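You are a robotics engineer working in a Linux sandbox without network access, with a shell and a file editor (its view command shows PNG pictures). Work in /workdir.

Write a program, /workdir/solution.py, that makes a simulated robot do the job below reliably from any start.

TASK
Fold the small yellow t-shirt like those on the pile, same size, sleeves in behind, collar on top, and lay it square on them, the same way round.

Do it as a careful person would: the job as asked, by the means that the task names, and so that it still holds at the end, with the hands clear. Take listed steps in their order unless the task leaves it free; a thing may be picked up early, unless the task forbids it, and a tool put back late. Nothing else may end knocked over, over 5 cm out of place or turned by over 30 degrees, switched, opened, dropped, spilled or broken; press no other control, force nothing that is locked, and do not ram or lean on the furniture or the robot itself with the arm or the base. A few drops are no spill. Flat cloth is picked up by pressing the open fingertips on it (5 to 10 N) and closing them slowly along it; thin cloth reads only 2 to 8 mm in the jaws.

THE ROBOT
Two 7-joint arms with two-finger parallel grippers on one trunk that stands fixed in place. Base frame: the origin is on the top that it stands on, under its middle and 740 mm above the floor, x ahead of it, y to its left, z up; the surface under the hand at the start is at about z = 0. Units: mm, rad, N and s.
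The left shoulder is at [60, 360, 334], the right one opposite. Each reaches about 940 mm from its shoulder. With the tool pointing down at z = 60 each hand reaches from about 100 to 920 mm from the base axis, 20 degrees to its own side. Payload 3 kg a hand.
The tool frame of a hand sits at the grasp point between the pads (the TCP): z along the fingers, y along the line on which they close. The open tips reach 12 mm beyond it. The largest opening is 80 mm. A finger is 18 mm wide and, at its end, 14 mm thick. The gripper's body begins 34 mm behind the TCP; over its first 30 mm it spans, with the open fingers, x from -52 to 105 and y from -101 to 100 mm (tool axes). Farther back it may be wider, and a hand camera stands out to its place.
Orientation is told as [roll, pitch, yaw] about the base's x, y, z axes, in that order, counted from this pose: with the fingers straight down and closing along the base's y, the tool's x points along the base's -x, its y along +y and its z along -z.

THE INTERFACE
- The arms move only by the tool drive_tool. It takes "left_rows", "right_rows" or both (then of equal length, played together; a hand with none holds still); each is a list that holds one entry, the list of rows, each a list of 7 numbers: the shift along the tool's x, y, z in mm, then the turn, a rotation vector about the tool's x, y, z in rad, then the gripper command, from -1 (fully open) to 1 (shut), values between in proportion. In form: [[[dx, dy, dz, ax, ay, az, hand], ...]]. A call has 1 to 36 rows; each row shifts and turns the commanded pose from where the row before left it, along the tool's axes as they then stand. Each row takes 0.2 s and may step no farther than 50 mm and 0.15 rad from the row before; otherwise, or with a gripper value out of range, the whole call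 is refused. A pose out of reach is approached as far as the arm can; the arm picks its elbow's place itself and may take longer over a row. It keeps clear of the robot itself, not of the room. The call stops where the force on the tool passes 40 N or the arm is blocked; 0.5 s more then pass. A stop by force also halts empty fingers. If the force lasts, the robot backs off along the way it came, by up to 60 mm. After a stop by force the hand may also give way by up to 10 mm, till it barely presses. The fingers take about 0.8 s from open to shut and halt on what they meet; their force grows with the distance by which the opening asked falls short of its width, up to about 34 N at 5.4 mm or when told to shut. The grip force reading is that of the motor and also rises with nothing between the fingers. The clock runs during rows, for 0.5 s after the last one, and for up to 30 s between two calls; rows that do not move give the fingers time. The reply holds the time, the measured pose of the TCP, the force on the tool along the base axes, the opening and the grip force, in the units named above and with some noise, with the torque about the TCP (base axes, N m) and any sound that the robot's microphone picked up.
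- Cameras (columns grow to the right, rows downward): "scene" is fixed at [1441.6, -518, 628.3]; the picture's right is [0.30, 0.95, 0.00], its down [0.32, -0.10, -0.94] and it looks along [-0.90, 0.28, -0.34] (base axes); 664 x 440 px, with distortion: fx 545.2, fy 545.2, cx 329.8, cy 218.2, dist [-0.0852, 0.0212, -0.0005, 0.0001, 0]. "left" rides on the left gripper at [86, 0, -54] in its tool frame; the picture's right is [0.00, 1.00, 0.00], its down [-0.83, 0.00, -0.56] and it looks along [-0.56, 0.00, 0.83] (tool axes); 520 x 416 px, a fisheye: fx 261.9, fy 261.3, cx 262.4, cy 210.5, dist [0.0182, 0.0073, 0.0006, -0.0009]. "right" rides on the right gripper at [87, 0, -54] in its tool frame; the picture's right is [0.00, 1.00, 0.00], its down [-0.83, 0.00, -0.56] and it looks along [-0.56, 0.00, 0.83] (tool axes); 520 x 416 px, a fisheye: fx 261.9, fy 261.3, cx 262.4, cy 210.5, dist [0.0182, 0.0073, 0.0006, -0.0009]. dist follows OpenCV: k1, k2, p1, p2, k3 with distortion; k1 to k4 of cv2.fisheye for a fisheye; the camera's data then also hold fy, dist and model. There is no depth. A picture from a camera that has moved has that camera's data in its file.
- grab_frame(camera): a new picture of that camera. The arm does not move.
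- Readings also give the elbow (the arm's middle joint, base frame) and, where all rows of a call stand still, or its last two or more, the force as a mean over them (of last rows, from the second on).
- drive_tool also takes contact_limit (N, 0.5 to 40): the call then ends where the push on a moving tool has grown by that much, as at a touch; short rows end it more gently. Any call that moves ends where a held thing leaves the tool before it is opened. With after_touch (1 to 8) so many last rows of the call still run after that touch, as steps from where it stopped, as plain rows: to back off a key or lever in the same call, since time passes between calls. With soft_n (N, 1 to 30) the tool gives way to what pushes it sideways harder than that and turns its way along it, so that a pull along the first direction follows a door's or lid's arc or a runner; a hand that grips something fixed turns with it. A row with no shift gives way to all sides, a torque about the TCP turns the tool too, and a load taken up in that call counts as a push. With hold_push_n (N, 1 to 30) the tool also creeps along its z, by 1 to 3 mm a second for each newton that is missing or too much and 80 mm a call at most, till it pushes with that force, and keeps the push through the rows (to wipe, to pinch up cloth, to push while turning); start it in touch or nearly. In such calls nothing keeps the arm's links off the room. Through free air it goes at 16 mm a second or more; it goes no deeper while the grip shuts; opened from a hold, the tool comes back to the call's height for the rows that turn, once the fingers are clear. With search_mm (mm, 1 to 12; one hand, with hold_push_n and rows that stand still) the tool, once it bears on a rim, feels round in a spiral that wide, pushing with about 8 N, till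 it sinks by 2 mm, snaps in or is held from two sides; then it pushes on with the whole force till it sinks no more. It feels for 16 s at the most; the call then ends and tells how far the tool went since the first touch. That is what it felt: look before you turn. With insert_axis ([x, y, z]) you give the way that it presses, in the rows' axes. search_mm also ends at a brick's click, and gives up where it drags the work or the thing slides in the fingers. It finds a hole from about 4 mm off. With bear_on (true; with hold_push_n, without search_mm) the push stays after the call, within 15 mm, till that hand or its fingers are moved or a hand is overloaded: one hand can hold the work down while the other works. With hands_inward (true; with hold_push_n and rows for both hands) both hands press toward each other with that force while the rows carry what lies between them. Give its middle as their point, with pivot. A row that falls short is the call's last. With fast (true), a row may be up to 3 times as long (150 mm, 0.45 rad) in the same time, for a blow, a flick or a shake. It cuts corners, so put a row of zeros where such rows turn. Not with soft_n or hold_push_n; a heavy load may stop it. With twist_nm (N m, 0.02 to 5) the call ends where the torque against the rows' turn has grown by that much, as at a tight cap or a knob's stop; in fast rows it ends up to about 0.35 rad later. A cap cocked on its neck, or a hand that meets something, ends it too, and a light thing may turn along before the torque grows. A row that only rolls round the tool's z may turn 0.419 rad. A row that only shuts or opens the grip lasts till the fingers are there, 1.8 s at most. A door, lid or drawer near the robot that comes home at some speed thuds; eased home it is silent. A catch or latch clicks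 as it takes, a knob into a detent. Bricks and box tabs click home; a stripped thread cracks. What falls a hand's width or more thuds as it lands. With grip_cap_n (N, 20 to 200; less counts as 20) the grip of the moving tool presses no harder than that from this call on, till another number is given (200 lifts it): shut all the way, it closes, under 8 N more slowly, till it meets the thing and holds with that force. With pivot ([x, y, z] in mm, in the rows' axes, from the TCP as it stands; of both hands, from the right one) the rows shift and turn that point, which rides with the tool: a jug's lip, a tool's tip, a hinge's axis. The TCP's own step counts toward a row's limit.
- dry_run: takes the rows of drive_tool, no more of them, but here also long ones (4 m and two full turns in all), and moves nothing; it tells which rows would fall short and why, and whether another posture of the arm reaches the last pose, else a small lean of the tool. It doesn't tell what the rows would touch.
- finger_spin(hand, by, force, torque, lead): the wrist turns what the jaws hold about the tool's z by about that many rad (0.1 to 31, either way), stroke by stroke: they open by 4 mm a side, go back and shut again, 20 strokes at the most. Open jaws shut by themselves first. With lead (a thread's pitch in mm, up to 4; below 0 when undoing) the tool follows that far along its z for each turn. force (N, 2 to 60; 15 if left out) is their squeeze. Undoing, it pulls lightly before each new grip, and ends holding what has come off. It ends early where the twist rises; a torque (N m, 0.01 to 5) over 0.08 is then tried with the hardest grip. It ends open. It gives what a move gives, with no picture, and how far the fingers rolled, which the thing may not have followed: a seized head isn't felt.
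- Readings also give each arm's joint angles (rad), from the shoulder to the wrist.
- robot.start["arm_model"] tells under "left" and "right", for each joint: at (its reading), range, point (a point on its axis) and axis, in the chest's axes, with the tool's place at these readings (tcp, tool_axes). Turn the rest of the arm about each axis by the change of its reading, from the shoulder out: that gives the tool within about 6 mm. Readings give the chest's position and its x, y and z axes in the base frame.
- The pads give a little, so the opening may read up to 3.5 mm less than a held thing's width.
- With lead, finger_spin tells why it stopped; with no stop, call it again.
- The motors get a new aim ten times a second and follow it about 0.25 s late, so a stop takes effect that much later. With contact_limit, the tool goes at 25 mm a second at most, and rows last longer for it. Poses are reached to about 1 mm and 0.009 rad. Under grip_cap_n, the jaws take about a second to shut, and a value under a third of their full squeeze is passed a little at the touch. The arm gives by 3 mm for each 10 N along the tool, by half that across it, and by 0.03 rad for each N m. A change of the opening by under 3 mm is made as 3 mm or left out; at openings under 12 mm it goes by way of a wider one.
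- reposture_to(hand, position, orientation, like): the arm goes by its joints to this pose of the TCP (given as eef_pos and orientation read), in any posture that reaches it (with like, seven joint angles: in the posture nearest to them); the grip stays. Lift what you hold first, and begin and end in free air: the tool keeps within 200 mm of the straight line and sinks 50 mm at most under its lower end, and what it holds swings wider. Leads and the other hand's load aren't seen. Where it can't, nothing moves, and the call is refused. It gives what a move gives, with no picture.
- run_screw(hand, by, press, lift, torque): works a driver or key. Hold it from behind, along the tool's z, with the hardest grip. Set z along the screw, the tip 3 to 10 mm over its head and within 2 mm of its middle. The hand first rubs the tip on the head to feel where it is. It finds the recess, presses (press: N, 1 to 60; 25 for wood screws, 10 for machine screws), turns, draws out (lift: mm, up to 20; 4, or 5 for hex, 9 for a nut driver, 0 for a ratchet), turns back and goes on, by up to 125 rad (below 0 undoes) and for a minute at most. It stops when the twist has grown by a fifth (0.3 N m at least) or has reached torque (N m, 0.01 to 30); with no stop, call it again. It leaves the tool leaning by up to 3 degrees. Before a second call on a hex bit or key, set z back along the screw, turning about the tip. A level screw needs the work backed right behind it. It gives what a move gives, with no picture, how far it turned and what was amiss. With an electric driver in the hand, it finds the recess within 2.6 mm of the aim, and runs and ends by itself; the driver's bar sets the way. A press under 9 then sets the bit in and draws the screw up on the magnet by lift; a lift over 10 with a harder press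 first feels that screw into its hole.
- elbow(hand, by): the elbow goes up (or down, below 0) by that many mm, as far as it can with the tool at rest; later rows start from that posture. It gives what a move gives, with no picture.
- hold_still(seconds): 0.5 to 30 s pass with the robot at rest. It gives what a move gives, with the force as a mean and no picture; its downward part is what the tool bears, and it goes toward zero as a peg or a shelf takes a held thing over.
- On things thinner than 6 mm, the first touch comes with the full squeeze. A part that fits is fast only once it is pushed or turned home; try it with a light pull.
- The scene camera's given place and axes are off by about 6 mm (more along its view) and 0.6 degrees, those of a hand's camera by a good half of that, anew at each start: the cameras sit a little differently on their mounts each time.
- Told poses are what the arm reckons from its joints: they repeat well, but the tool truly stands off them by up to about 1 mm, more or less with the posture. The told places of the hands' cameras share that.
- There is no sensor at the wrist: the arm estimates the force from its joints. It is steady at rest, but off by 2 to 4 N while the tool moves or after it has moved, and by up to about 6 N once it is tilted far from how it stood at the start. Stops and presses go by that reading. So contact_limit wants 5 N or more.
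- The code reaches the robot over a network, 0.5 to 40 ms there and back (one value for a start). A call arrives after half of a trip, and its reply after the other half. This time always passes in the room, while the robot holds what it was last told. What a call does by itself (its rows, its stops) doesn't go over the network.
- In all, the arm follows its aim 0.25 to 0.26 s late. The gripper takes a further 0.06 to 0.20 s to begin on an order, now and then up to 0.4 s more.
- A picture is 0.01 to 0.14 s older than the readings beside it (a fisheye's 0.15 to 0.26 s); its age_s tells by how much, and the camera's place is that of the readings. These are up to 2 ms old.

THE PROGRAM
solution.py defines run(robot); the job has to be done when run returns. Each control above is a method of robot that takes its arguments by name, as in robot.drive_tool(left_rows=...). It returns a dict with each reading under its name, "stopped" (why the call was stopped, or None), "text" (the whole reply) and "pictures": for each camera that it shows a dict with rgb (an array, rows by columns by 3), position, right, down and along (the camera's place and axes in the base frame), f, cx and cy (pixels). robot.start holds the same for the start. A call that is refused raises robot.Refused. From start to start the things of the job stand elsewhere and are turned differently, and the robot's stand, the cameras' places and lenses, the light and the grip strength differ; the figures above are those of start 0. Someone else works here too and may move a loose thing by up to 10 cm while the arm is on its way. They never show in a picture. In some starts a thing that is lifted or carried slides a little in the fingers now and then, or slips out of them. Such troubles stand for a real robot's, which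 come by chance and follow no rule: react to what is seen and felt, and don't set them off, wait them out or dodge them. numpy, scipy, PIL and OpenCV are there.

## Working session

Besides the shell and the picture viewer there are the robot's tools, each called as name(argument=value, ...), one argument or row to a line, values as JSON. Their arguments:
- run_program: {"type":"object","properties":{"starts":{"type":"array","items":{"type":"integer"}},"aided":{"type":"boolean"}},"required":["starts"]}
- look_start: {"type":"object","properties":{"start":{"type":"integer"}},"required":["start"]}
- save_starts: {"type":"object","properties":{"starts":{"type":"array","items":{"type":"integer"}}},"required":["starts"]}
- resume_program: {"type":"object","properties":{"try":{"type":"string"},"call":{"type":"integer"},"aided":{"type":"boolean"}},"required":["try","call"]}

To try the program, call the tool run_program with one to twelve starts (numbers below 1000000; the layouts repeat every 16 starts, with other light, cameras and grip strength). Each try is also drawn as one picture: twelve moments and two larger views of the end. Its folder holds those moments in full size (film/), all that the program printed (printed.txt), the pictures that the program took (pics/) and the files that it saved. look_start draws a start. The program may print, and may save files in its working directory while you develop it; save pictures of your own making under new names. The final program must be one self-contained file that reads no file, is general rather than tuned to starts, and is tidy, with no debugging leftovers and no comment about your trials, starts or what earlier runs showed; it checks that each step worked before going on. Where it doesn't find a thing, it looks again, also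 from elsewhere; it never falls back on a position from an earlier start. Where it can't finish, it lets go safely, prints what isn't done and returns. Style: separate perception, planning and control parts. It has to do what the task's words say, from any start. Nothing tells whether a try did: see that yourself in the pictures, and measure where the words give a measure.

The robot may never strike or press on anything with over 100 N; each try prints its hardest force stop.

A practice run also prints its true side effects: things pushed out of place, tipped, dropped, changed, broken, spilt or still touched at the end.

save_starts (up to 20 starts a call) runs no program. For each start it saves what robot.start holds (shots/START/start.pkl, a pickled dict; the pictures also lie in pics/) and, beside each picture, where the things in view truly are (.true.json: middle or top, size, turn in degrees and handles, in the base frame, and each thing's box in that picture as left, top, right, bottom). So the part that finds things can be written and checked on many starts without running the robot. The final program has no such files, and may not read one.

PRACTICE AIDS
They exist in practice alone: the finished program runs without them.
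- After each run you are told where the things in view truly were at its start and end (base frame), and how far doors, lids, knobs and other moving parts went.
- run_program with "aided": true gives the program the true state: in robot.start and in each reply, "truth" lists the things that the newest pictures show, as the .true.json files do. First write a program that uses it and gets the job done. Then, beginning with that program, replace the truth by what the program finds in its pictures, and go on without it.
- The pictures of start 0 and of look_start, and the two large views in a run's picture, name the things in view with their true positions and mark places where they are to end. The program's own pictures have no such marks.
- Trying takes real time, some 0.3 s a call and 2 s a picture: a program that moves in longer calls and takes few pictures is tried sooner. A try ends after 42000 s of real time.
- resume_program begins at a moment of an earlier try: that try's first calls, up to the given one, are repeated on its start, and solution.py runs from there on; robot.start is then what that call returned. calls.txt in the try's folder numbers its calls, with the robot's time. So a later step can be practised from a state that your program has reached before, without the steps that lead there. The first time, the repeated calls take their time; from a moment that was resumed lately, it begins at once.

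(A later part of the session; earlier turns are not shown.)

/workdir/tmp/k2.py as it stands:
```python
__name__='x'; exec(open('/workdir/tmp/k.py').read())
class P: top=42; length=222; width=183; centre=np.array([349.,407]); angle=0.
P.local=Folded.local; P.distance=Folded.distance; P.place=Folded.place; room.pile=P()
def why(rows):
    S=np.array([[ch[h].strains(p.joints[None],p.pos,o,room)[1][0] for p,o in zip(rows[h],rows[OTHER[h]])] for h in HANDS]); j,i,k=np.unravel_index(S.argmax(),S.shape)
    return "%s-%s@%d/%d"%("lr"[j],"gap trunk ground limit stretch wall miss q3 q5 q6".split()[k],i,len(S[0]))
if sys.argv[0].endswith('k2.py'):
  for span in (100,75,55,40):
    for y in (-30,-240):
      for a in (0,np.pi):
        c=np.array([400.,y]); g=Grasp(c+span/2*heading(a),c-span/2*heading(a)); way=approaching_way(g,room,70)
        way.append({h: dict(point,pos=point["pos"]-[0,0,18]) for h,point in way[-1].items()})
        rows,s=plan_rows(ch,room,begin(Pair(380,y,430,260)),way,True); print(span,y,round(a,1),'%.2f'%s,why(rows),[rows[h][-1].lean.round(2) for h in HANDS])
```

```bash
cd /workdir && cat src/10_geometry.py src/20_vision.py src/22_table.py src/27_pile.py src/28_sighting.py
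```

```text
from collections import namedtuple
from functools import lru_cache
from itertools import permutations, product

import numpy as np
import cv2
from scipy import ndimage
from scipy.spatial.transform import Rotation

HANDS = ("left", "right")
OTHER = {"left": "right", "right": "left"}
SIDE = {"left": 1, "right": -1}
SHOULDER = {"left": np.array([60.0, 360.0, 334.0]), "right": np.array([60.0, -360.0, 334.0])}
DOWN = np.diag([-1.0, 1.0, -1.0])


class Trouble(Exception):
    """A step did not go as planned."""


# ---------------------------------------------------------------- geometry

def norm(v):
    return np.linalg.norm(v, axis=-1)


def unit(v):
    v = np.asarray(v, float)
    return v / np.maximum(norm(v), 1e-9)[..., None]


def perp(v):
    return np.array([-v[1], v[0]])


def cross2(a, b):
    return a[..., 0] * b[..., 1] - a[..., 1] * b[..., 0]


def turned(points, angle):
    c, s = np.cos(angle), np.sin(angle)
    return np.stack([c * points[..., 0] - s * points[..., 1], s * points[..., 0] + c * points[..., 1]], -1)


def heading(angle):
    return np.array([np.cos(angle), np.sin(angle)])


def angle_of(v):
    return np.arctan2(v[1], v[0])


def wrap(angle, period=2 * np.pi):
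    return (angle + period / 2) % period - period / 2


def at(xy, z):
    return np.array([xy[0], xy[1], z], float)


def rpy(roll=0.0, pitch=0.0, yaw=0.0):
    return Rotation.from_euler("xyz", [roll, pitch, yaw]).as_matrix() @ DOWN


def turn_between(a, b):
    """Rotation vector, in the axes of frame a, that leads to frame b."""
    return Rotation.from_matrix(a.T @ b).as_rotvec()


# ---------------------------------------------------------------- perception: pictures

BOX, RES = (-40, 660, -900, 800), 2.0      # the part of the room that is mapped (x from, to; y from, to), mm a cell
GRID = np.stack(np.meshgrid(np.arange(*BOX[:2], RES), np.arange(*BOX[2:], RES), indexing="ij"), -1)
LENS_LIMIT = 1.04           # rad from the axis of a hand's camera
FINGERS_FROM = 0.22         # rad below that axis


def project(picture, points):
    """Pixels of points in the picture of a hand's camera, and whether the points are in free view."""
    ray = points - picture["position"]
    x, y, z = (ray @ np.asarray(picture[axis]) for axis in ("right", "down", "along"))
    radius = np.maximum(np.hypot(x, y), 1e-9)
    angle = np.arctan2(radius, z)
    scale = angle * np.polyval([*picture["dist"][::-1], 1], angle ** 2) / radius
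    column, row = x * scale * picture["f"] + picture["cx"], y * scale * picture["fy"] + picture["cy"]
    free = (angle < LENS_LIMIT) & (y * scale < FINGERS_FROM) & (row > 1)
    return column, row, free & (column > 1) & (column < picture["rgb"].shape[1] - 2)


def largest(mask):
    labels, count = ndimage.label(mask)
    return labels == 1 + np.argmax(np.bincount(labels.ravel())[1:]) if count else mask


def contrast(a, b):
    return (a - b) / (a + b + 8)


class View:
    """Pictures laid onto a level plane. Each cell has the colour of the camera that looks most steeply at it."""

    def __init__(self, pictures, height=4.0):
        self.pictures = pictures
        points = np.dstack([GRID, np.full(GRID.shape[:2], height)])
        colours, self.free, steep = [], [], []
        for picture in pictures:
            column, row, free = project(picture, points)
            colour = cv2.remap(picture["rgb"], column.astype(np.float32), row.astype(np.float32), cv2.INTER_LINEAR)
            colours.append(cv2.GaussianBlur(colour.astype(np.float32), (0, 0), 0.7))
            self.free.append(free)
            steep.append(free * unit(picture["position"] - points)[..., 2])
        self.colours, self.free = np.array(colours), np.array(self.free)
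        self.seen = self.free.any(0)
        self.rgb = np.take_along_axis(self.colours, np.argmax(steep, 0)[None, ..., None], 0)[0] * self.seen[..., None]

    def agreed(self, masks):
        """The cells that belong to a mask in every picture that shows them."""
        return (masks | ~self.free).all(0) & self.seen

    def shirt(self, table):
        """The cells that the yellow shirt covers, its print included."""
        red, green, blue = np.moveaxis(self.colours, -1, 0)
        warm, leaf = contrast(green, blue), contrast(green, red)
        inside = table.holds(GRID, -6)
        core = largest(ndimage.binary_opening(self.agreed((warm > 0.2) & (leaf < 0.03) & (leaf > -0.22)) & inside))
        if core.sum() * RES ** 2 < 6000:
            return None
        away = ndimage.distance_transform_edt(~core) * RES
        rim = ((warm > 0.13) & (away <= 4)) | ((warm > 0.05) & (leaf > 0.03) & (away < 50))
        return ndimage.binary_fill_holes(largest(core | (self.agreed(rim) & inside)))

    def print_mask(self):
        """The cells that show the green print of a shirt."""
        red, green, blue = np.moveaxis(self.rgb, -1, 0)
        return ndimage.binary_opening((contrast(green, red) > 0.05) & (contrast(green, blue) > 0.05))


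class Table:
    """The top that the robot stands on: its front edge and its two ends."""

    def __init__(self, front, right, left):
        self.front, self.right, self.left = front, right, left

    def holds(self, points, margin=0.0):
        x, y = points[..., 0], points[..., 1]
        return (x < self.front - margin) & (y > self.right + margin) & (y < self.left - margin)


def find_table(view):
    red, _, blue = np.moveaxis(view.rgb, -1, 0)
    tint = contrast(blue, red)
    near = view.seen & (GRID[..., 0] > 150) & (GRID[..., 0] < 400) & (np.abs(GRID[..., 1]) < 450)
    top = largest(ndimage.binary_opening(tint > 0.35 * np.median(tint[near]), iterations=2))
    columns = top.any(0) & view.seen[GRID[:, 0, 0] > 550].any(0)
    if columns.sum() * RES < 400:
        return None
    fronts = np.where(top, GRID[..., 0], -np.inf).max(0)[columns]
    front = np.percentile(fronts, 60)
    across = GRID[0, :, 1][top[(GRID[:, 0, 0] > 200) & (GRID[:, 0, 0] < front)].sum(0) > 10]
    return Table(front, across.min(), across.max())


# ---------------------------------------------------------------- perception: folded shirts

FOLDED_THICKNESS = 21.0
RIM_DROP = 18.0             # a folded shirt is widest this far below its top
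EDGE_ROOM = 24.0            # a pinch keeps this far from the table's edge


class Folded:
    """The outline of a folded shirt. Its axes run from the collar to the other end, and across."""

    def __init__(self, shape, downward, trees, top=0.0):
        self.shape, self.trees, self.top, self.centre = shape, trees, top, shape.centre
        turn = np.radians(cv2.minAreaRect(shape.edge.astype(np.float32))[2])
        self.angle = angle_of(downward) + wrap(turn - angle_of(downward), np.pi / 2)
        for _ in range(2):
            along, right, left = self.sides()
            self.angle += np.polyfit(along, (right + left) / 2, 1)[0]
        outline = self.local(shape.edge)
        self.length, self.width = np.ptp(outline, axis=0)
        self.centre = self.place(*(outline.min(0) + outline.max(0)) / 2)
        self.fill = shape.area / (self.length * self.width)

    def place(self, along, across=0.0):
        return self.centre + turned(np.array([along, across]), self.angle)

    def local(self, points):
        return turned(points - self.centre, -self.angle)

    def sides(self, count=12):
        """Stations along the axis, short of both ends, and how far the cloth reaches to each side there."""
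        along, across = self.local(self.shape.points).T
        stations = np.percentile(along, np.linspace(14, 88, count))
        bands = [across[np.abs(along - station) < 5] for station in stations]
        return stations, np.array([band.min() for band in bands]), np.array([band.max() for band in bands])

    def bulge(self):
        """How far the cloth sticks out beyond the usual run of its sides."""
        _, right, left = self.sides()
        return self.width / 2 - min(-np.median(right), np.median(left))

    def collar_offset(self):
        """How far to the side of the axis the notch of the collar lies."""
        along, across = self.local(self.shape.points).T
        stations = np.arange(-66.0, 67.0, 3.0)
        tops = np.array([-along[np.abs(across - station) < 2].min(initial=0) for station in stations])
        offsets = np.arange(-45.0, 46.0)
        rests = tops[:, None] - np.interp(np.abs(stations[:, None] - offsets), *HALF_PATTERN[:4:-1].T)
        return offsets[np.argmin(np.polyfit(stations, rests, 1, full=True)[1])]

    def distance(self, points):
        return (np.abs(self.local(points)) - [self.length / 2, self.width / 2]).max(-1)


def shirt_around(trees, view, free):
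    """The region that has the colour of the cloth round a print."""
    away = ndimage.distance_transform_edt(~trees) * RES
    rings = [free & (away > near) & (away < far) for near, far in ((4, 16), (130, 220))]
    if min(ring.sum() for ring in rings) < 200:
        return None
    cloth, ground = (np.median(view.rgb[ring], 0) for ring in rings)
    alike = ndimage.binary_closing(trees | free & (norm(view.rgb - cloth) < 0.5 * norm(cloth - ground)), iterations=3)
    labels = ndimage.label(ndimage.binary_opening(alike, iterations=2) | trees)[0]
    shape = Shape(ndimage.binary_fill_holes(labels == labels[trees][0]))
    return shape if shape.area > 20000 and view.seen[shape.field < 5].all() else None


def find_pile(picture, table, top):
    """The pile's top shirt, if its top is at the given height."""
    view, eye = View([picture], top - RIM_DROP), picture["position"]
    behind = eye[:2] + (GRID - eye[:2]) * eye[2] / (eye[2] - top)
    free = view.seen & table.holds(behind, 6) & (GRID[..., 0] > 40) & (contrast(view.rgb[..., 0], view.rgb[..., 2]) < 0.2)
    labels = ndimage.label(ndimage.binary_closing(view.print_mask() & free, iterations=3))[0]
    for label in np.flatnonzero(np.bincount(labels.ravel()) * RES ** 2 > 1200)[1:]:
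        shape, trees = shirt_around(labels == label, view, free), GRID[labels == label]
        pile = shape and Folded(shape, trees.mean(0) - shape.centre, trees, top)
        if pile and pile.fill > 0.8 and 1.05 < pile.length / pile.width < 1.45:
            return pile
    return None


def pile_height(pictures, piles):
    """The pile's height in whole shirts, by how its print shifts between two pictures from the same height."""
    base = pictures[0]["position"][:2] - pictures[1]["position"][:2]
    shift, eye = piles[0].trees.mean(0) - piles[1].trees.mean(0), pictures[0]["position"][2]
    height = eye - (eye - piles[0].top + RIM_DROP) * (base @ base) / max(base @ (base - shift), 1e-9)
    return FOLDED_THICKNESS * np.clip(np.round(height / FOLDED_THICKNESS + 0.2), 2, 8)


def pile_has_moved(pictures, pile):
    """Whether pictures that show the place of the pile's print all miss it there."""
    cells, shares = pile.shape.cells(pile.trees), []
    for view in (View([picture], pile.top) for picture in pictures):
        clear = view.seen[cells] & (contrast(view.rgb[cells][:, 0], view.rgb[cells][:, 2]) < 0.2)
        if clear.mean() > 0.8:
            shares.append(view.print_mask()[cells][clear].mean())
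    return max(shares, default=1.0) < 0.35


class Room:
    """What is known of the table and the pile."""

    def __init__(self):
        self.table = self.pile = None

    def ground(self, points):
        """The height that the hands have to stay above."""
        height = np.zeros(points.shape[:-1])
        if self.table:
            height -= 2 * np.maximum(points[..., 0] - self.table.front - 15, 0)
        if self.pile:
            height = np.maximum(height, self.pile.top - 2 * np.maximum(self.pile.distance(points) - 10, 0))
        return height

    def floor(self, point):
        return self.pile.top if self.pile.distance(point) < 0 else 0.0

    def firm(self, point):
        """Whether both open fingertips find the same firm ground round a point."""
        return self.table.holds(point, EDGE_ROOM) and not -12 < self.pile.distance(point) < 45

    def free_to(self, near):
        """How far to the left the table is free of the pile, from x = near to its front edge."""
        outline = self.pile.shape.edge
        return (outline[:, 1] + np.maximum(near - outline[:, 0], 0)).min()


# ---------------------------------------------------------------- perception: the state of the work

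class Sighting:
    """The yellow shirt as a view shows it."""

    def __init__(self, view, mask, table):
        self.view, self.shape = view, Shape(mask, table.front)
        self.trees = GRID[view.print_mask() & mask]
        self.shows_print = len(self.trees) * RES ** 2 >= 1200
        self.whole = view.seen[self.shape.field < 6].all()

    def folded(self, print_end):
        """Its outline as a folded shirt whose print lies nearer the collar (-1) or nearer the other end (1)."""
        if not self.shows_print:
            return None
        return Folded(self.shape, print_end * (self.trees.mean(0) - self.shape.centre), self.trees)


def sight_shirt(pictures, table, height):
    view = View(pictures, height)
    mask = view.shirt(table)
    return None if mask is None else Sighting(view, mask, table)


def strip_flaws(strip):
    """Measures of the shirt with both sides folded in; each should stay under 1."""
    if not strip:
        return {"the front is not on top": np.inf}
    _, right, left = strip.sides()
    return {"its length is off": abs(strip.length - 425) / 30,
            "its width is off": abs(np.median(left - right) - 168) / 16,
            "it tapers": np.ptp(left - right) / 24,
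            "cloth sticks out": strip.bulge() / 15,
            "the print is off the middle": abs(strip.local(strip.trees.mean(0))[1]) / 15,
            "the collar is off the middle": abs(strip.collar_offset()) / 15}


def final_flaws(shirt, pile):
    """Measures of the shirt on the pile; each should stay under 1."""
    if not shirt:
        return {"the front is not on top": np.inf}
    outline, size = pile.local(shirt.shape.edge), np.array([pile.length, pile.width])
    return {"it is turned against the pile": abs(wrap(shirt.angle - pile.angle)) / 0.12,
            "its size is off": np.abs(np.ptp(outline, axis=0) - size).max() / 24,
            "its edges are off": np.abs(np.abs([outline.min(0), outline.max(0)]) - size / 2).max() / 21,
            "cloth sticks out": shirt.bulge() / 14,
            "it is not square": (1 - shirt.fill) / 0.16,
            "the collar is off the middle": abs(shirt.collar_offset()) / 22}
```

```bash
cd /workdir && cat src/30_planning.py src/35_kinematics.py src/40_control.py
```

```text
# ---------------------------------------------------------------- planning: where to take hold

INSET = 20.0                # how far inside the outline a pinch is set
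FRESH = 70.0                # a new hold differs from the last one by this much
# Places in the pattern, and pairs of them, each with the number of further steps that it is likely to cost.
HEM = {(128, 18): 0.0, (108, 16): 0.2, (135, 55): 0.4, (135, 75): 0.5, (135, 95): 0.6, (135, 115): 0.8, (135, 140): 1.0}
TOP = {(128, 368): 0.0, (108, 376): 0.15, (85, 386): 0.4}
SLEEVE = {(200, 310): 0.8}
HOLDS = {"side": (HEM, {**TOP, **SLEEVE}, 1, 0.0), "top": (TOP, {**TOP, **SLEEVE}, -1, 1.3), "hem": (HEM, HEM, -1, 2.0)}
BLIND_COST = 2.6
FOLD_MARKS = ((84, 15), (86, 385))
CARRY_INSET = 40.0


class Grasp:
    """A point for each hand, and the span at which the cloth between them is taut, if that is known."""

    def __init__(self, left, right, taut=None, kind="tips", cost=0.0):
        self.points, self.taut, self.kind, self.cost = {"left": left, "right": right}, taut, kind, cost
        self.centre, self.span = (left + right) / 2, norm(left - right)
        self.angle = np.pi / 2 + wrap(angle_of(left - right) - np.pi / 2)

    def distance(self, other):
        """How far its newest point lies from the points of another grasp."""
        if not other:
            return np.inf
        return max(min(norm(mine - theirs) for theirs in other.points.values()) for mine in self.points.values())


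def corners(shape):
    """Places to pinch at the tips of an outline, with the sharpness of each."""
    sharpness = shape.sharpness()
    rank = sharpness.copy()
    rank[cv2.convexHull(shape.edge.astype(np.float32), returnPoints=False)[:, 0]] += 0.1
    tips, places = [], []
    for i in np.argsort(-rank):
        if rank[i] > 0.14 and all(norm(shape.edge[i] - shape.edge[j]) > 40 for j in tips):
            tips.append(i)
    limit = shape.front - EDGE_ROOM - 6
    for i in tips:
        point = shape.edge[i] + INSET * shape.inward(shape.edge[i])
        if point[0] <= limit:
            places.append((point, sharpness[i]))
        else:
            rim = shape.edge[np.argmin(norm(shape.edge - point) + 1e4 * (shape.edge[:, 0] > limit))]
            places.append((np.minimum(rim + INSET * shape.inward(rim), [limit, np.inf]), 0.0))
    return places


def tip_grasps(shape, last):
    """Grasps at two tips of an outline. The cheap ones are far apart and have all the cloth to one side."""
    grasps = []
    for (left, sharp_left), (right, sharp_right) in permutations(corners(shape), 2):
        grasp = Grasp(left, right)
        if grasp.span >= 110:
            along, across = turned(shape.sparse - grasp.centre, -grasp.angle).T
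            side = np.sign(across.mean())
            beyond = np.mean(side * across < -18)
            over = max(-along.min() - grasp.span / 2, 0) + max(along.max() - grasp.span / 2, 0)
            grasp.cost = (3 * beyond + over / 400 - min(grasp.span, 380) / 300 - 0.5 * min(sharp_left, sharp_right)
                          - min(grasp.distance(last), 200) / 300 - (0.1 + 0.2 * side) * np.sin(grasp.angle))
            grasps.append(grasp)
    least = min((grasp.cost for grasp in grasps), default=0.0)
    for grasp in grasps:
        grasp.cost += BLIND_COST - least
    return grasps


def marked_grasps(lie, first, second, mirror, fit):
    """Grasps at two marks of the pattern, for either side of it and either hand on the first mark.
    Each comes with its marks, and with whether the face that is up will hang towards the robot."""
    for side in (1, -1):
        marks = np.array([first, second]) * [[side, 1], [side * mirror, 1]]
        places, fits = zip(*(lie.locate(tuple(mark)) for mark in marks))
        length, span = norm(marks[0] - marks[1]), norm(places[0] - places[1])
        if min(fits) >= fit and 110 < span < length + 30:
            for left, right in ((0, 1), (1, 0)):
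                grasp = Grasp(places[left], places[right], max(length, span) if span > length - 25 else None)
                grasp.cost = 0.3 * left * (mirror > 0) + 0.15 * abs(grasp.angle - np.pi / 2) + 1.5 * max(0.7 - min(fits), 0)
                yield grasp, marks, (CHEST - marks[0]) @ perp(marks[left] - marks[right]) > 0


def spreading_grasps(lie, face_up):
    """Grasps at known places of the shirt. The cheapest lay it out lengthwise and face up."""
    for kind, (firsts, seconds, mirror, cost) in HOLDS.items():
        for first, second in product(firsts, seconds):
            for grasp, marks, inward in marked_grasps(lie, first, second, mirror, 0.42):
                grasp.kind = kind
                grasp.cost += cost + firsts[first] + seconds[second] + 2 * lie.draped(*marks)
                if kind == "side":
                    grasp.cost += 0.8 * (inward == face_up) + np.clip((480 - lie.score) / 200, 0, 1)
                yield grasp


def turning_grasps(shape, laid, face_up):
    """For the shirt that was laid down by one end: grasps at a corner of that end and the far end of the same side."""
    inner = np.argwhere(shape.field < -14) * RES + shape.origin
    tips = [point for point, _ in corners(shape)]
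    for hand, point in laid.points.items() if tips and len(inner) else ():
        near, far = inner[np.argmin(norm(inner - point))], max(tips, key=lambda tip: tip @ [2.5, SIDE[hand]])
        if norm(near - point) < 45 and norm(far - near) > 180:
            for left, right in permutations((near, far)):
                inward = (shape.centre - near) @ perp(left - right) > 0
                yield Grasp(left, right, None, "side", 0.6 + 0.4 * (inward == face_up))


def folding_grasps(lie):
    """Grasps at the ends of a fold line of the shirt that lies face up."""
    return [grasp for grasp, marks, inward in marked_grasps(lie, *FOLD_MARKS, 1, 0.4)
            if inward and grasp.taut and not lie.draped(*marks)]


def carrying_grasp(strip, pile):
    """The grasp across the strip where it is to be folded in half, through both of its flaps."""
    along = np.clip(pile.length - strip.length / 2, 2, 12)
    stations, right, left = strip.sides()
    return Grasp(strip.place(along, np.interp(along, stations, left) - CARRY_INSET),
                 strip.place(along, np.interp(along, stations, right) + CARRY_INSET))


# ---------------------------------------------------------------- planning: arm postures

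MAST = np.array([-15.0, 0.0])
HAND_BODY = np.array([[x, y, z] for x in (-32, 32) for y, z in ((-101, -95), (-101, -38), (-55, -38), (55, -38), (101, -38),
                                                                (101, -95))] + [[108, 0, -40], [-54, 0, -34]], float)
HAND_BALLS = np.array([[0, -72, -68], [0, 0, -68], [0, 72, -68], [85, 0, -60], [0, 0, -140], [0, 0, -225]], float)
FOREARM_BALLS = ((0, 0), (0, 75), (0.3, 45), (0.6, 10), (1, 0))     # share of the way to the elbow, sideways bulge
BALL_RADII = np.array([34, 45, 34, 24, 48, 50, 52, 52, 56, 62, 72, 62, 62, 62, 62], float)
HAND_PART, WRIST_PART, FOREARM_PART, UPPER_PART, ELBOW_BALL = slice(5), slice(8), slice(11), slice(11, None), 10
COLUMN_RADIUS, MAST_RADIUS = 63.0, 25.0
MAX_STEP, MAX_TURN, YAW_STEP, LEAN_STEP = 49.0, 0.148, 0.115, 0.09
LEAN_STEPS = np.array([(0, 0)] + [r * heading(k * np.pi / 4) for r in (0.03, LEAN_STEP) for k in range(8)])

Posture = namedtuple("Posture", "pos yaw lean frame gap joints balls")


def ball_gaps(a, radii_a, b, radii_b):
    return norm(a[:, :, None] - b[:, None]) - radii_a[:, None] - radii_b


def column_gap(hand, balls, radii):
    """How near balls come to the column that carries an arm."""
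    offset = balls - SHOULDER[hand]
    return (np.hypot(norm(offset[..., :2]), np.maximum(offset[..., 2], 0)) - radii).min(1) - COLUMN_RADIUS


def middle_yaw(hand, xy):
    return angle_of(np.asarray(xy[:2]) - SHOULDER[hand][:2]) - 0.6 * SIDE[hand]


class Chain:
    """One arm's kinematics, to foresee its postures. The methods work on many postures at once."""

    def __init__(self, hand, model, chest):
        self.hand = hand
        self.rest = np.array(model["at"])
        self.points = np.array(model["point"]) + chest
        self.axes = unit(model["axis"])
        self.tcp = np.array(model["tcp"]) + chest
        self.frame = Rotation.from_matrix(np.array(model["tool_axes"]).T).as_matrix()
        self.range = np.array(model["range"])

    def forward(self, joints):
        steps = Rotation.from_rotvec(((joints - self.rest)[..., None] * self.axes).reshape(-1, 3)).as_matrix()
        steps = steps.reshape(-1, 7, 3, 3)
        turn, shift, points, axes = np.tile(np.eye(3), (len(joints), 1, 1)), 0.0, [], []
        for i in range(7):
            points.append(turn @ self.points[i] + shift)
            axes.append(turn @ self.axes[i])
            turn = turn @ steps[:, i]
            shift = points[i] - turn @ self.points[i]
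        return turn @ self.tcp + shift, turn @ self.frame, np.stack(points, 1), np.stack(axes, 1)

    def step(self, joints, pos, frames, shares=(0.5, 1.0, 1.0), held=()):
        """Joint angles for poses near by, with the least joint motion."""
        for share in shares:
            p, f, points, axes = self.forward(joints)
            jac = np.concatenate([np.cross(axes, p[:, None] - points) / 1000, axes], 2)
            jac[:, held] = 0
            turn = Rotation.from_matrix(frames @ f.transpose(0, 2, 1)).as_rotvec()
            error = share * np.concatenate([(pos - p) / 1000, turn], 1)[..., None]
            change = jac @ np.linalg.solve(jac.transpose(0, 2, 1) @ jac + 1e-4 * np.eye(6), error)
            joints = joints + change[..., 0]
        return joints

    def upright(self, pos, frame, yaw):
        """Joint angles for a pose, with the elbow in the upright plane through the shoulder."""
        side = -SIDE[self.hand]
        bearing = angle_of((pos - 200 * frame[:, 2] - SHOULDER[self.hand])[:2])
        seed = np.array([[side * bearing, -0.1, 0, 2.1, 0, 1.2, side * (bearing - yaw)]])
        joints = self.step(seed, pos, frame[None], shares=[0.2] * 6 + [0.5] * 6 + [1.0] * 3, held=[2])[0]
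        return np.clip(joints, *self.range.T)

    def body(self, joints):
        """The TCP, the corners of the hand, and balls that cover the arm from the hand to the shoulder."""
        pos, frames, points, axes = self.forward(joints)
        shoulder, wrist, elbow, bulge = SHOULDER[self.hand], points[:, 5], points[:, 3], -SIDE[self.hand] * axes[:, 5]
        arm = [wrist + (elbow - wrist) * share + bulge * out for share, out in FOREARM_BALLS]
        arm += [shoulder + (points[:, 2] - shoulder) * share for share in (0.7, 0.35)]
        arm += [shoulder + axes[:, 1] * out for out in (-55, 55)]
        corners, balls = (pos[:, None] + local @ frames.transpose(0, 2, 1) for local in (HAND_BODY, HAND_BALLS))
        return pos, corners, np.concatenate([balls, np.stack(arm, 1)], 1)

    def strains(self, joints, pos, other, room):
        """The arm's balls, and how near it comes to each of its limits: 0 is easy, 1 is too near."""
        tcp, corners, balls = self.body(joints)
        gaps = ball_gaps(balls, BALL_RADII, other.balls[None], BALL_RADII)
        gaps[:, HAND_PART, HAND_PART] += 18
        wrist, forearm = ((balls[:, part], BALL_RADII[part]) for part in (WRIST_PART, FOREARM_PART))
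        trunk = np.min([ball_gaps(*wrist, balls[:, UPPER_PART], BALL_RADII[UPPER_PART]).min((1, 2)),
                        column_gap(self.hand, *wrist), column_gap(OTHER[self.hand], *forearm) - 15,
                        *(column_gap(hand, corners, 16.0) for hand in HANDS),
                        (norm(balls[..., :2] - MAST) - BALL_RADII).min(1) - MAST_RADIUS], 0)
        ground = (corners[..., 2] - room.ground(corners[..., :2])).min(1)
        margin = np.minimum(joints - self.range[:, 0], self.range[:, 1] - joints).min(1)
        return balls, np.maximum(np.column_stack([
            (62 - gaps.min((1, 2))) / 50, (45 - trunk) / 40, (24 - ground) / 18, (0.25 - margin) / 0.24,
            (1.0 - joints[:, 3]) / 0.55, (-60 - balls[:, ELBOW_BALL, 0]) / 85, (norm(tcp - pos) - 5) / 8,
            (np.abs(joints[:, 2]) - 0.5) / 1.0, (np.abs(joints[:, 4]) - 1.0) / 1.2, (0.4 - joints[:, 5]) / 1.1]), 0)

    def advance(self, now, pos, yaw, gap, lean, level, other, room):
        """The posture one row on, with the lean that suits the arm best, and its greatest strain."""
        wish = lean - now.lean
        steps = np.vstack([LEAN_STEPS, wish * min(1, LEAN_STEP / max(norm(wish), 1e-9))])
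        frames = rpy(yaw=yaw) @ Rotation.from_rotvec(np.column_stack([now.lean + steps, 0 * steps[:, 0]])).as_matrix()
        joints = self.step(np.tile(now.joints, (len(steps), 1)), pos, frames)
        balls, strains = self.strains(joints, pos, other, room)
        roll = 1 + 200 * level * np.exp(-(max(pos[2] - 40, 0) / 70) ** 2)
        cost = (steps - wish) ** 2 @ [roll, 1] + 0.3 * (steps ** 2).sum(1) + 3 * (strains ** 2).sum(1)
        best = np.argmin(cost + 1e6 * (Rotation.from_matrix(now.frame.T @ frames).magnitude() > MAX_TURN))
        return Posture(pos, yaw, now.lean + steps[best], frames[best], gap, joints[best], balls[best]), strains[best].max()


def plan_rows(chains, room, start, way, level):
    """Postures, row by row, through waypoints; and the greatest strain on the way.
    A waypoint gives pos, yaw, gap, lean and speed for each hand that moves; a pose that is left out stays."""
    now, rows, worst, leaning = dict(start), {h: [] for h in way[0]}, 0.0, False
    for points in way:
        begin = {h: np.r_[now[h].pos, now[h].yaw] for h in points}
        shift = {h: np.r_[w.get("pos", now[h].pos), w.get("yaw", now[h].yaw)] - begin[h] for h, w in points.items()}
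        step = min(0.2 * min(w.get("speed", SPEED) for w in points.values()), MAX_STEP)
        needed = np.ceil(max(max(norm(s[:3]) / step, abs(s[3]) / YAW_STEP, 1) for s in shift.values()) - 1e-6)
        done, extra = 0.0, 8 if level and points is way[-1] else 0
        while done < needed or (leaning and extra):
            extra -= done >= needed
            done, leaning = min(done + (1 / 3 if leaning else 1), needed), False
            for hand, w in points.items():
                pose, before = begin[hand] + shift[hand] * done / needed, now[hand]
                now[hand], strain = chains[hand].advance(before, pose[:3], pose[3], w.get("gap", before.gap),
                                                         w.get("lean", (0.0, 0.0)), level, now[OTHER[hand]], room)
                rows[hand].append(now[hand])
                worst = max(worst, strain)
                leaning |= norm(now[hand].lean - before.lean) > 0.08 and (strain > 0.4 or level and pose[2] < 60)
    return rows, max(worst, *(level * abs(now[h].lean[0]) / 0.08 for h in rows))


# ---------------------------------------------------------------- control: the arms

MAX_ROWS = 36
SHUT = 0.0
THINNEST = 1.2              # an opening that shows cloth between shut fingers


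class Arms:
    """Moves the hands through waypoints in the base frame."""

    def __init__(self, robot, room):
        self.robot, self.room = robot, room
        self.state = dict(robot.start)
        chest = np.array(self.state["chest position"])
        self.chains = {h: Chain(h, robot.start["arm_model"][h], chest) for h in HANDS}
        self.aim = {}
        for hand in HANDS:
            self.take_reading(hand, SHUT if self.state[hand + "_grasp_force"] > 10 else self.width(hand))

    def pos(self, hand):
        return np.array(self.state[hand + "_eef_pos"], float)

    def width(self, hand):
        return self.state[hand + "_grip_width"]

    def holds(self, hand):
        return self.aim[hand].gap == SHUT and self.width(hand) > THINNEST

    def force(self, hand):
        return np.array(self.state[hand + "_ft_force"], float)

    def joints(self, hand):
        return np.array(self.state[hand + "_joint angles"], float)

    def picture(self, camera):
        return self.robot.grab_frame(camera=camera)["pictures"][camera]

    def take_reading(self, hand, gap):
        """Goes on from where the hand truly is."""
        frame = rpy(*self.state[hand + "_orientation"])
        near = self.aim[hand].yaw if hand in self.aim else middle_yaw(hand, self.pos(hand))
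        yaw = near + wrap(np.arctan2(frame[1, 0] + frame[0, 1], frame[0, 0] - frame[1, 1]) + np.pi - near)
        self.aim[hand] = Posture(self.pos(hand), yaw, turn_between(rpy(yaw=yaw), frame)[:2], frame, gap, None, None)

    def postures(self):
        return {h: self.aim[h]._replace(joints=self.joints(h), balls=self.chains[h].body(self.joints(h)[None])[2][0])
                for h in HANDS}

    def plan(self, way, level=False):
        return plan_rows(self.chains, self.room, self.postures(), way, level)

    def move(self, *ways, level=False, most=1.25):
        """Plays the first of the ways that is easy, else the easiest. With level, the fingertips end side by side."""
        rows, strain = None, np.inf
        for way in ways:
            if strain > 0.9:
                rows, strain = min((rows, strain), self.plan(way, level), key=lambda plan: plan[1])
        if strain > most:
            raise Trouble("the arms cannot follow the way safely")
        for first in range(0, max(map(len, rows.values())), MAX_ROWS):
            if not self.drive({h: r[first:first + MAX_ROWS] for h, r in rows.items()}):
                raise Trouble(self.state["stopped"] or "a move fell short")

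    def drive(self, postures, **options):
        rows = {}
        for hand, sequence in postures.items():
            listed = []
            for posture in sequence:
                last, self.aim[hand] = self.aim[hand], posture
                row = (*(last.frame.T @ (posture.pos - last.pos)), *turn_between(last.frame, posture.frame),
                       np.clip(1 - posture.gap / 40, -1, 1))
                listed.append([float(v) for v in row])
            rows[hand + "_rows"] = [listed]
        self.state.update(self.robot.drive_tool(**rows, **options))
        arrived = not self.state["stopped"]
        for hand in postures:
            off = norm(self.aim[hand].pos - self.pos(hand))
            if off > 2.5 or options or self.state["stopped"]:
                self.take_reading(hand, self.aim[hand].gap)
            arrived &= off < 14
        return arrived

    def grip(self, hands, gap):
        return self.drive({h: [self.aim[h]._replace(gap=gap)] for h in hands})

    def travel(self, hand, pos, yaw, tilt=0.0):
        """Goes through free air by the joints, into the posture with the elbow on top."""
        pos, frame = np.asarray(pos, float), rpy(0, tilt, yaw)
        like = self.chains[hand].upright(pos, frame, yaw)
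        try:
            self.state.update(self.robot.reposture_to(
                hand=hand, position=pos.tolist(), orientation=[0.0, tilt, float(wrap(yaw))], like=like.tolist()))
        except self.robot.Refused:
            return False
        self.aim[hand] = self.aim[hand]._replace(yaw=yaw)
        self.take_reading(hand, self.aim[hand].gap)
        return norm(self.pos(hand) - pos) < 10

    def touch(self, hand, force):
        """Goes straight down till the fingertips press with that force. Tells whether they do."""
        aim = self.aim[hand]
        self.drive({hand: [aim._replace(pos=at(aim.pos, z)) for z in np.arange(aim.pos[2] - 4, 5, -4)[:MAX_ROWS]]},
                   contact_limit=force)
        return bool(self.state["stopped"])

    def straighten(self, free):
        """Brings elbows that have drifted back on top. Unless the hands are free, they rest meanwhile."""
        for hand, aim in self.aim.items():
            if abs(self.joints(hand)[2]) > 0.35 and not (free and self.travel(hand, aim.pos, aim.yaw, aim.lean[1])):
                self.state.update(self.robot.elbow(hand=hand, by=250))
```

```bash
cd /workdir && cat src/45_handling.py dev/dbg.py dev/watch.py
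```

```text
# ---------------------------------------------------------------- control: handling cloth

SURVEY_HEIGHT, SURVEY_TILT = 440.0, 0.3
CARRY_GAP = 56.0
TWO_PLIES = 2.7             # an opening that shows both the front and the back in the fingers
FOUR_PLIES = 5.0            # an opening that shows a flap in the fingers too


class Handling:
    """Looks at cloth, pinches and moves it. Raises Trouble where a step falls short."""

    def __init__(self, arms, room):
        self.arms, self.room = arms, room

    def rise(self, height):
        aims = self.arms.aim
        if min(aim.pos[2] for aim in aims.values()) < height - 20:
            self.arms.move([{h: dict(pos=at(aim.pos, max(aim.pos[2], height))) for h, aim in aims.items()}], most=np.inf)

    def overlook(self, places):
        """Brings hands high above places, with their cameras looking straight down."""
        arms = self.arms
        self.rise(400)
        for hand in 2 * sorted(places, key=lambda h: SIDE[h] * (arms.pos(h)[1] - places[h][1])):
            goal = at(places[hand], SURVEY_HEIGHT)
            if norm(arms.pos(hand) - goal) > 10 or abs(arms.aim[hand].yaw) > 0.1:
                arms.travel(hand, goal, 0.0, SURVEY_TILT)

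    def picture_of(self, place, shift=0.0):
        """A picture from straight above a place, or that far to the left of it, by the hand on that side."""
        hand, y = "left" if place[1] > -100 else "right", place[1] + shift
        self.overlook({hand: (place[0] + 110, y), OTHER[hand]: (400, y - SIDE[hand] * max(400, SIDE[hand] * y + 150))})
        return self.arms.picture(hand)

    def look(self, centre):
        """Both hands' pictures from above a place."""
        way = looking_way(centre)
        if any(norm(self.arms.pos(h) - way[0][h]["pos"]) > 15 for h in HANDS):
            self.arms.move(way, most=2.0)
        self.arms.straighten(free=True)
        return [self.arms.picture(hand) for hand in HANDS]

    def cheapest_in_reach(self, grasps):
        for grasp in sorted(grasps, key=lambda grasp: grasp.cost):
            if abs(grasp.angle - ACROSS) < ACROSS + 0.25 and all(map(self.room.firm, grasp.points.values())):
                way = approaching_way(grasp, self.room, PINCH_GAP)
                way.append({h: dict(point, pos=point["pos"] - [0, 0, 18]) for h, point in way[-1].items()})
                if self.arms.plan(way, level=True)[1] < 0.8:
                    return grasp
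        return None

    def nip(self, hands, gap, force, deeper):
        """Presses the open fingertips on the cloth and closes them along it."""
        arms = self.arms
        for hand in hands:
            arms.touch(hand, force)
        arms.drive({h: [arms.aim[h]._replace(pos=arms.aim[h].pos - [0, 0, deeper], gap=g) for g in (gap, SHUT)] for h in hands})
        for _ in range(3):
            if max(map(arms.width, hands)) > 18:
                arms.grip(hands, SHUT)

    def pinch(self, grasp, gap=PINCH_GAP, force=6.0, deeper=1.2, least=THINNEST):
        """Takes the cloth with both hands. A hand that has too little in it tries once more."""
        arms = self.arms
        arms.move(approaching_way(grasp, self.room, gap), level=True)
        self.nip(HANDS, gap, force, deeper)
        missed = [h for h in HANDS if arms.width(h) <= max(least, TWO_PLIES)]
        if missed:
            arms.grip(missed, gap)
            arms.drive({h: [arms.aim[h]._replace(pos=arms.aim[h].pos + [0, 0, 14])] for h in missed})
            self.nip(missed, gap, force + 2, deeper)
        if min(map(arms.width, HANDS)) <= least:
            raise Trouble("the fingers did not get hold of the cloth")

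    def carry(self, *ways):
        """Moves cloth that both hands hold."""
        self.arms.move(*ways)
        if not all(map(self.arms.holds, HANDS)):
            raise Trouble("the cloth slipped out of the fingers")

    def let_go(self, away=(0, 0), gap=PINCH_GAP):
        """Opens the fingers and draws them out of the cloth."""
        aims = self.arms.aim.items()
        self.arms.move([{h: dict(gap=gap, lean=aim.lean) for h, aim in aims},
                        {h: dict(pos=aim.pos + at(away, 24), lean=aim.lean, speed=110) for h, aim in aims},
                        {h: dict(pos=aim.pos + at(away, 120), lean=(0, aim.lean[1])) for h, aim in aims}], most=np.inf)

    def stretch(self, hung):
        """Draws the hands apart till the cloth between them pulls. Gives their pose when it is just taut."""
        pulls = []
        while hung.span < 470:
            hung = hung._replace(span=hung.span + 19)
            self.carry(both(hung))
            pulls.append(self.arms.force("right")[1] - self.arms.force("left")[1])
            gain = pulls[-1] - np.clip(np.median(pulls[:-1] or [0]), -2, 2)
            if gain > 4.2:
                return hung._replace(span=max(hung.span - 20 - 2.2 * gain, 150))
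        return hung._replace(span=hung.span - 20)

    def spread(self, grasp):
        """Lets the shirt hang from two points and lays it out on the table."""
        self.pinch(grasp)
        hung = Pair(self.room.table.front - 85, spreading_station(self.room, 370), 400 if grasp.kind == "side" else 480,
                    grasp.taut + 4 if grasp.taut else max(grasp.span, 170))
        self.carry(lifting_way(grasp, hung))
        self.carry(*spreading_ways(self.room, hung if grasp.taut else self.stretch(hung)))
        laid = Grasp(*(self.arms.pos(h)[:2] for h in HANDS), kind=grasp.kind)
        self.let_go()
        return laid

    def fold_sides(self, grasp):
        """Folds both sides of the shirt, with the sleeves, in behind its front."""
        self.pinch(grasp, least=TWO_PLIES)
        hung = Pair(self.room.table.front - 85, folding_station(self.room), 400, grasp.taut)
        self.carry(lifting_way(grasp, hung))
        self.carry(folding_way(self.room, hung))
        laid = Grasp(*(self.arms.pos(h)[:2] for h in HANDS))
        self.let_go((25, 0), gap=30)
        return laid

    def stack(self, grasp):
        """Folds the strip in half by lifting it at its middle, and lays it on the pile."""
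        arms, pile = self.arms, self.room.pile
        self.pinch(grasp, CARRY_GAP, force=7.0, deeper=1.8, least=FOUR_PLIES)
        leans = [-arms.aim[hand].lean[1] for hand in HANDS]
        self.carry(*carrying_ways(grasp, pile, leans))
        arms.straighten(free=False)
        if pile_has_moved([arms.picture(hand) for hand in HANDS], pile):
            raise Trouble("the pile has been moved")
        self.carry(*landing_ways(grasp.span, pile, leans))
        self.let_go(28 * heading(pile.angle), gap=30)

    def put_down(self):
        """Lays whatever the hands still hold on the table, and lets go."""
        arms = self.arms
        hand = max(HANDS, key=lambda h: arms.holds(h) * arms.width(h))
        try:
            if arms.holds(hand) and arms.pos(hand)[2] > 100:
                way = trailing_way(self.room, hand)
                self.rise(330)
                arms.move(way[:1], most=2.0)
                arms.grip([OTHER[hand]], PINCH_GAP)
                arms.move(way[1:], most=2.0)
        finally:
            self.let_go()


import time, pickle, os
T0 = time.time()
import builtins


def print(*a, **k):
    k.pop('flush', None)
    with open('log.txt', 'a') as f:
        builtins.print(*a, file=f, **k)


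LAST = {"truth": None, "calls": 0, "corners": None, "shot": 0}
MODEL = '''MODELHERE'''


class Spy:
    def __init__(self, robot):
        self._r = robot
        self.Refused = robot.Refused
        self.start = dict(robot.start)
        if "arm_model" not in self.start:
            import json
            self.start["arm_model"] = json.loads(MODEL)

    def __getattr__(self, name):
        f = getattr(self._r, name)

        def call(**kw):
            r = f(**kw)
            LAST["calls"] += 1
            if "time_s" in r:
                LAST["t"] = r["time_s"]
            if name == "grab_frame":
                LAST["truth"] = r.get("truth")
            if name == "elbow":
                h = kw["hand"]
                print("   ~", name, h, "t", r["time_s"], np.round(r[h + "_joint angles"], 1).tolist(), flush=True)
            if r.get("stopped") and not ("contact_limit" in kw and "as was asked" in r["stopped"]):
                print("   !! #%d" % LAST["calls"], r["stopped"][:120], r["left_eef_pos"], r["right_eef_pos"], flush=True)
            for h in HANDS:
                if h + "_elbow" in r and name == "drive_tool" and r[h + "_elbow"][0] < -145:
                    print("   !! elbow", h, r[h + "_elbow"], flush=True)
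            return r
        return call


_drive = Arms.drive


def drive(self, poses, **o):
    want = {h: p[-1].pos for h, p in poses.items()}
    ok = _drive(self, poses, **o)
    if not ok and not self.state["stopped"] and not o:
        print("   !! short #%d" % LAST["calls"], {h: (want[h].round().tolist(), self.pos(h).round().tolist(), np.round(self.state[h + "_joint angles"], 1).tolist()) for h in want}, flush=True)
        print("      ", [l for l in self.state["text"].split("\n") if not l.startswith(("left_", "right_", "chest", "time_s"))])
    return ok


Arms.drive = drive


def show(A, tag="", hands=HANDS):
    s = A.state
    print("%s #%d t=%.1f real=%.0f" % (tag, LAST["calls"], s["time_s"], time.time() - T0), *[f"{h[0]}: {np.round(s[h+'_eef_pos']).astype(int).tolist()} F{s[h+'_ft_force']} w{s[h+'_grip_width']}" for h in hands], flush=True)


PILES = {0:(284,188,60),1:(324,456,86),2:(343,318,113),3:(261,118,115),4:(291,416,117),5:(259,178,71),6:(299,481,85),7:(342,236,83),8:(258,98,123),9:(316,295,64),10:(310,245,77),11:(349,407,86),12:(304,263,90),13:(333,419,66),14:(313,217,83),15:(238,542,98)}


def start_id(robot):
    table = {654: 0, 436: 1, 537: 2, 554: 3, 553: 4, 357: 6, 556: 8, 573: 9, 549: 10, 437: 11, 620: 12, 488: 13, 600: 14, 435: 15}
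    p = robot.start["left_eef_pos"]
    if round(p[0]) in (484, 485):
        return 5 if p[1] < 100 else 7
    return table.get(round(p[0]), 0)


def truth(A=None, cam=None, say=True):
    if cam:
        A.picture(cam)
    for t in LAST["truth"] or []:
        if "yellow" in t["name"]:
            if say:
                print("   truth", np.round(t["own_corners"]).astype(int).tolist(), "neck", np.round(t["neck"]).astype(int).tolist(), "open", t["lies_open"], "top", t["top_z"], flush=True)
            return np.array(t["own_corners"] + [t["neck"]])


def snap(im, tag, mask=None, marks=(), corners=None, lines=()):
    im = np.ascontiguousarray(im.astype(np.uint8))
    if mask is not None and mask.any():
        cv2.drawContours(im, cv2.findContours(mask.astype(np.uint8), cv2.RETR_EXTERNAL, cv2.CHAIN_APPROX_NONE)[0], -1, (255, 255, 255), 1)
    cell = lambda p: tuple(int(round(v)) for v in ((np.array(p[:2]) - [BOX[0], BOX[2]]) / RES)[::-1])
    for p in marks:
        cv2.circle(im, cell(p), 4, (255, 0, 0), 2)
    for l in lines:
        cv2.polylines(im, [np.array([cell(p) for p in l])], True, (255, 0, 255), 1)
    if corners is not None:
        for p, n in zip(corners, ("H1", "H2", "S1", "S2", "N")):
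            cv2.circle(im, cell(p), 2, (0, 0, 0), -1)
            cv2.putText(im, n, cell(p), 0, 0.4, (0, 0, 0), 1)
    LAST["shot"] += 1
    cv2.imwrite("v%02d_%s.png" % (LAST["shot"], tag), im[:, :, ::-1])


def after(owner, name):
    def deco(g):
        f = getattr(owner, name) if owner else globals()[name]
        def call(*a, **k):
            r = f(*a, **k); g(r, *a, **k); return r
        setattr(owner, name, call) if owner else globals().__setitem__(name, call)
    return deco


def before(owner, name):
    def deco(g):
        f = getattr(owner, name)
        def call(*a, **k):
            g(*a, **k); return f(*a, **k)
        setattr(owner, name, call)
    return deco


def shoot(tag, marks=(), lines=()):
    s = LAST["shirt"]; L = LAST.pop("lie", None)
    snap(s.view.rgb, tag + ("_%d" % L.score if L else ""), None, marks, truth(), list(lines) + ([L.edge] if L and L.score > 150 else []))
    np.savez_compressed("m%02d" % LAST["shot"], mask=s.shape.mask, trees=s.trees, front=s.shape.front)


@after(None, "sight_shirt")
def _(r, *a): LAST["shirt"] = r or LAST.get("shirt")
@after(None, "fit_shirt")
def _(r, *a): LAST["lie"] = r
@after(Job, "seek_shirt")
def _(r, J): show(J.arms, "LOOK %d" % (LAST["shot"] + 1), ())
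@after(Job, "survey")
def _(r, J): print("table", J.room.table.front, J.room.table.right, "free", J.room.free_to(160).round(), "stations", round(spreading_station(J.room, 370)), round(folding_station(J.room)))
@after(Job, "measure_pile")
def _(r, J): p = J.room.pile; print("   pile", p.centre.round(), np.degrees(p.angle).round(1), p.length.round(), p.width.round(), round(p.top), "true", PILES[START % 16])
@after(None, "strip_flaws")
def _(r, s): print("   STRIP", {k.split()[1]: round(float(v), 2) for k, v in r.items()}, s and (s.length.round(), s.width.round(), np.ptp(s.sides()[1:], axis=0)[[0, 3, 6, 9, 11]].round(), "collar", s.collar_offset(), "print", s.local(s.trees.mean(0)).round(), "at", s.centre.round(), np.degrees(s.angle).round()))
@after(None, "final_flaws")
def _(r, s, p):
    print("   FINAL", {" ".join(k.split()[1:3]): round(float(v), 2) for k, v in r.items()})
    if s:
        o = p.local(s.shape.edge)
        print("   size %d x %d widths %s fill %.3f bulge %d collar %d turn %.1f from %s to %s" % (s.length, s.width, np.ptp(s.sides()[1:], axis=0)[[0, 2, 4, 6, 9, 11]].round(), s.fill, s.bulge(), s.collar_offset(), np.degrees(wrap(s.angle - p.angle)), o.min(0).round(), o.max(0).round()))
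    c = PILES[START % 16]
    for t in LAST["truth"] or []:
        if "yellow" in t["name"]:
            loc = lambda q: turned(np.array(q)[..., :2] - c[:2], -np.radians(c[2] - 90)).round().astype(int).tolist()
            print("   size true c", *loc(t["corners"]), "H", *loc(t["own_corners"]), "N", loc(t["neck"]), "top", round(t["top_z"]))
    shoot("end", lines=[np.array(c[:2]) + turned(np.array([(1, 1), (1, -1), (-1, -1), (-1, 1)]) * [114.5, 94.5], np.radians(c[2] - 90))])
@before(Handling, "spread")
def _(H, g): print("  spread", g.kind, "%.1f" % g.cost, "taut", g.taut and round(g.taut), "span", round(g.span), "angle", round(np.degrees(g.angle)), "score", round(LAST["lie"].score)); shoot(g.kind, g.points.values())
@before(Handling, "fold_sides")
def _(H, g): print("  Z taut", round(g.taut), "span", round(g.span), "angle", round(np.degrees(g.angle)), "score", round(LAST["lie"].score)); shoot("Z", g.points.values())
@before(Handling, "stack")
def _(H, g, *a): print("  U span", round(g.span), "angle", round(np.degrees(g.angle))); shoot("U", g.points.values())
@after(Handling, "stack")
def _(r, H, *a): H.arms.picture("scene"); show(H.arms, "   stacked", ())
@after(None, "pile_has_moved")
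def _(r, *a): LAST["arms"].picture("scene"); print("   size leans", *(a.lean.round(2) for a in LAST["arms"].aim.values()))
@after(Arms, "__init__")
def _(r, A, *a): LAST["arms"] = A
@after(Handling, "nip")
def _(r, H, hands, *a): show(H.arms, "   nip", hands)
@before(Handling, "stretch")
def _(H, hung): LAST["pulls"] = []
@after(Arms, "move")
def _(r, A, *a, **k):
    if "pulls" in LAST: LAST["pulls"].append("%.1f" % (A.force("right")[1] - A.force("left")[1]))
@after(Handling, "stretch")
def _(r, H, hung): show(H.arms, "   stretched %d pulls %s" % (r.span, ",".join(LAST.pop("pulls"))))
@before(Handling, "put_down")
def _(H): show(H.arms, "   putdown pulls %s" % ",".join(LAST.pop("pulls", [])))
@before(Handling, "let_go")
def _(H, *a, **k): show(H.arms, "   let go")
@after(Arms, "plan")
def _(r, A, way, level=False):
    rows, s = r
    if s > .8 and len(rows) == 2:
        S = np.array([[A.chains[h].strains(p.joints[None], p.pos, o, A.room)[1][0] for p, o in zip(rows[h], rows[OTHER[h]])] for h in HANDS]); j, i, k = np.unravel_index(S.argmax(), S.shape)
        print("   ~ plan %.2f" % s, "level" * level, "lr"[j], "gap trunk ground limit stretch wall miss q3 q5 q6".split()[k], "%d/%d" % (i, len(S[0])), rows[HANDS[j]][i].pos.round(), rows[HANDS[j]][i].joints.round(1))


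_run = run
setup = lambda: None


def run(robot):
    global START, RUN
    RUN = os.getcwd().split("/")[-1].split("_")[0]
    START = int(os.getcwd().split("start")[-1]); setup()
    _run(Spy(robot))
    builtins.print(open("log.txt").read().split("\n")[-2], "real %d" % (time.time() - T0))
```

```bash
cd /workdir && ls runs/025_start9/pics | head -30; cat dev/off.py; cat tmp/k3.py; cat dev/sub.py
```

```text
000_left.json
000_left.png
000_right.json
000_right.png
000_scene.json
000_scene.png
004_left.json
004_left.png
005_right.json
005_right.png
009_left.json
009_left.png
011_left.json
011_left.png
015_left.json
015_left.png
019_right.json
019_right.png
021_right.json
021_right.png
exec(open('/workdir/dev/tools.py').read()); ld=load; sh=sheet
for f in sorted(glob.glob('/workdir/src/[1-3]*.py')): exec(open(f).read())
def looks(run):
    """pairs of hand pictures taken one after the other"""
    fs=[f for f in sorted(glob.glob(run+'/pics/*_left.png')) if not os.path.basename(f).startswith('000')]; out=[]
    for f in fs:
        n=int(os.path.basename(f)[:3]); g=run+'/pics/%03d_right.png'%(n+1)
        if os.path.exists(g): out.append((n,[ld(f),ld(g)]))
    return out
exec(open('/workdir/tmp/k2.py').read())
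exec([l for l in open('/workdir/dev/dbg.py') if l.startswith('PILES')][0])
def last(rows): return {h:rows[h][-1] for h in HANDS}
def best(now,ways):
    b=None
    for i,w in enumerate(ways):
        rows,s=plan_rows(ch,room,now,w,False)
        if b is None or s<b[1]: b=rows,s,i
        if s<.9: break
    return b
def straighten(now):
    o={}
    for h,p in now.items():
        q=p.joints.copy()
        if abs(q[2])>.35:
            for k in range(10): q[2]*=.6; q=ch[h].step(q[None],p.pos,p.frame[None],held=[2])[0]
        o[h]=p._replace(joints=q,balls=ch[h].body(q[None])[2][0])
    return o
def one(c,front,a,span=84):
    p=room.pile; p.centre=np.array(c[:2],float); p.angle=np.radians(c[2]-90); room.table=Table(front,-900,800)
    class S: edge=np.array([p.place(u,v) for u in np.linspace(-111,111,20) for v in (-92,92)])
    p.shape=S; m=np.array([front-113.,folding_station(room)])
    g=Grasp(m+span/2*heading(a),m-span/2*heading(a)); way=approaching_way(g,room,56)
    way.append({h: dict(point,pos=point["pos"]-[0,0,18]) for h,point in way[-1].items()})
    rows,s=plan_rows(ch,room,begin(Pair(380,m[1],430,260)),way,True); now=last(rows); l0=np.array([-now[h].lean[1] for h in HANDS]); o='%.1f'%s
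    r,s,i=best(now,carrying_ways(g,p,l0)); o+=' | %d %.1f %s'%(i,s,why(r).split('@')[0]*int(s>.9)); now=straighten(last(r)); sp=[[-q.lean[1] for q in r[h] if q.pos[2]>200] for h in HANDS]; worst=s
    r,s,i=best(now,landing_ways(span,p,l0)); o+=' | %d %.1f %s'%(i,s,why(r)*int(s>.9)); sp=[a+[-q.lean[1] for q in r[h] if q.pos[2]>200] for a,h in zip(sp,HANDS)]
    return o+' %s'%np.round([min(v)-l for v,l in zip(sp,l0)],1),max(worst,s)
if sys.argv[0].endswith('k3.py'):
  for k,c in PILES.items(): print(k,c,*['%-48s'%one(c,466 if k in(6,15) else 512,a)[0] for a in (0,np.pi)])
def sub(p,*pairs):
    p=__import__('glob').glob('/workdir/src/'+p+'*')[0] if p[0].isdigit() else '/workdir/'+p
    s=open(p).read()
    for a,b in pairs:
        if isinstance(a,tuple):
            i=s.index(a[0]); j=s.index(a[1],i+1) if a[1] else len(s); s=s[:i]+b+s[j:]
        else:
            assert s.count(a)==1,(p,a,s.count(a)); s=s.replace(a,b)
    open(p,'w').write(s)
```

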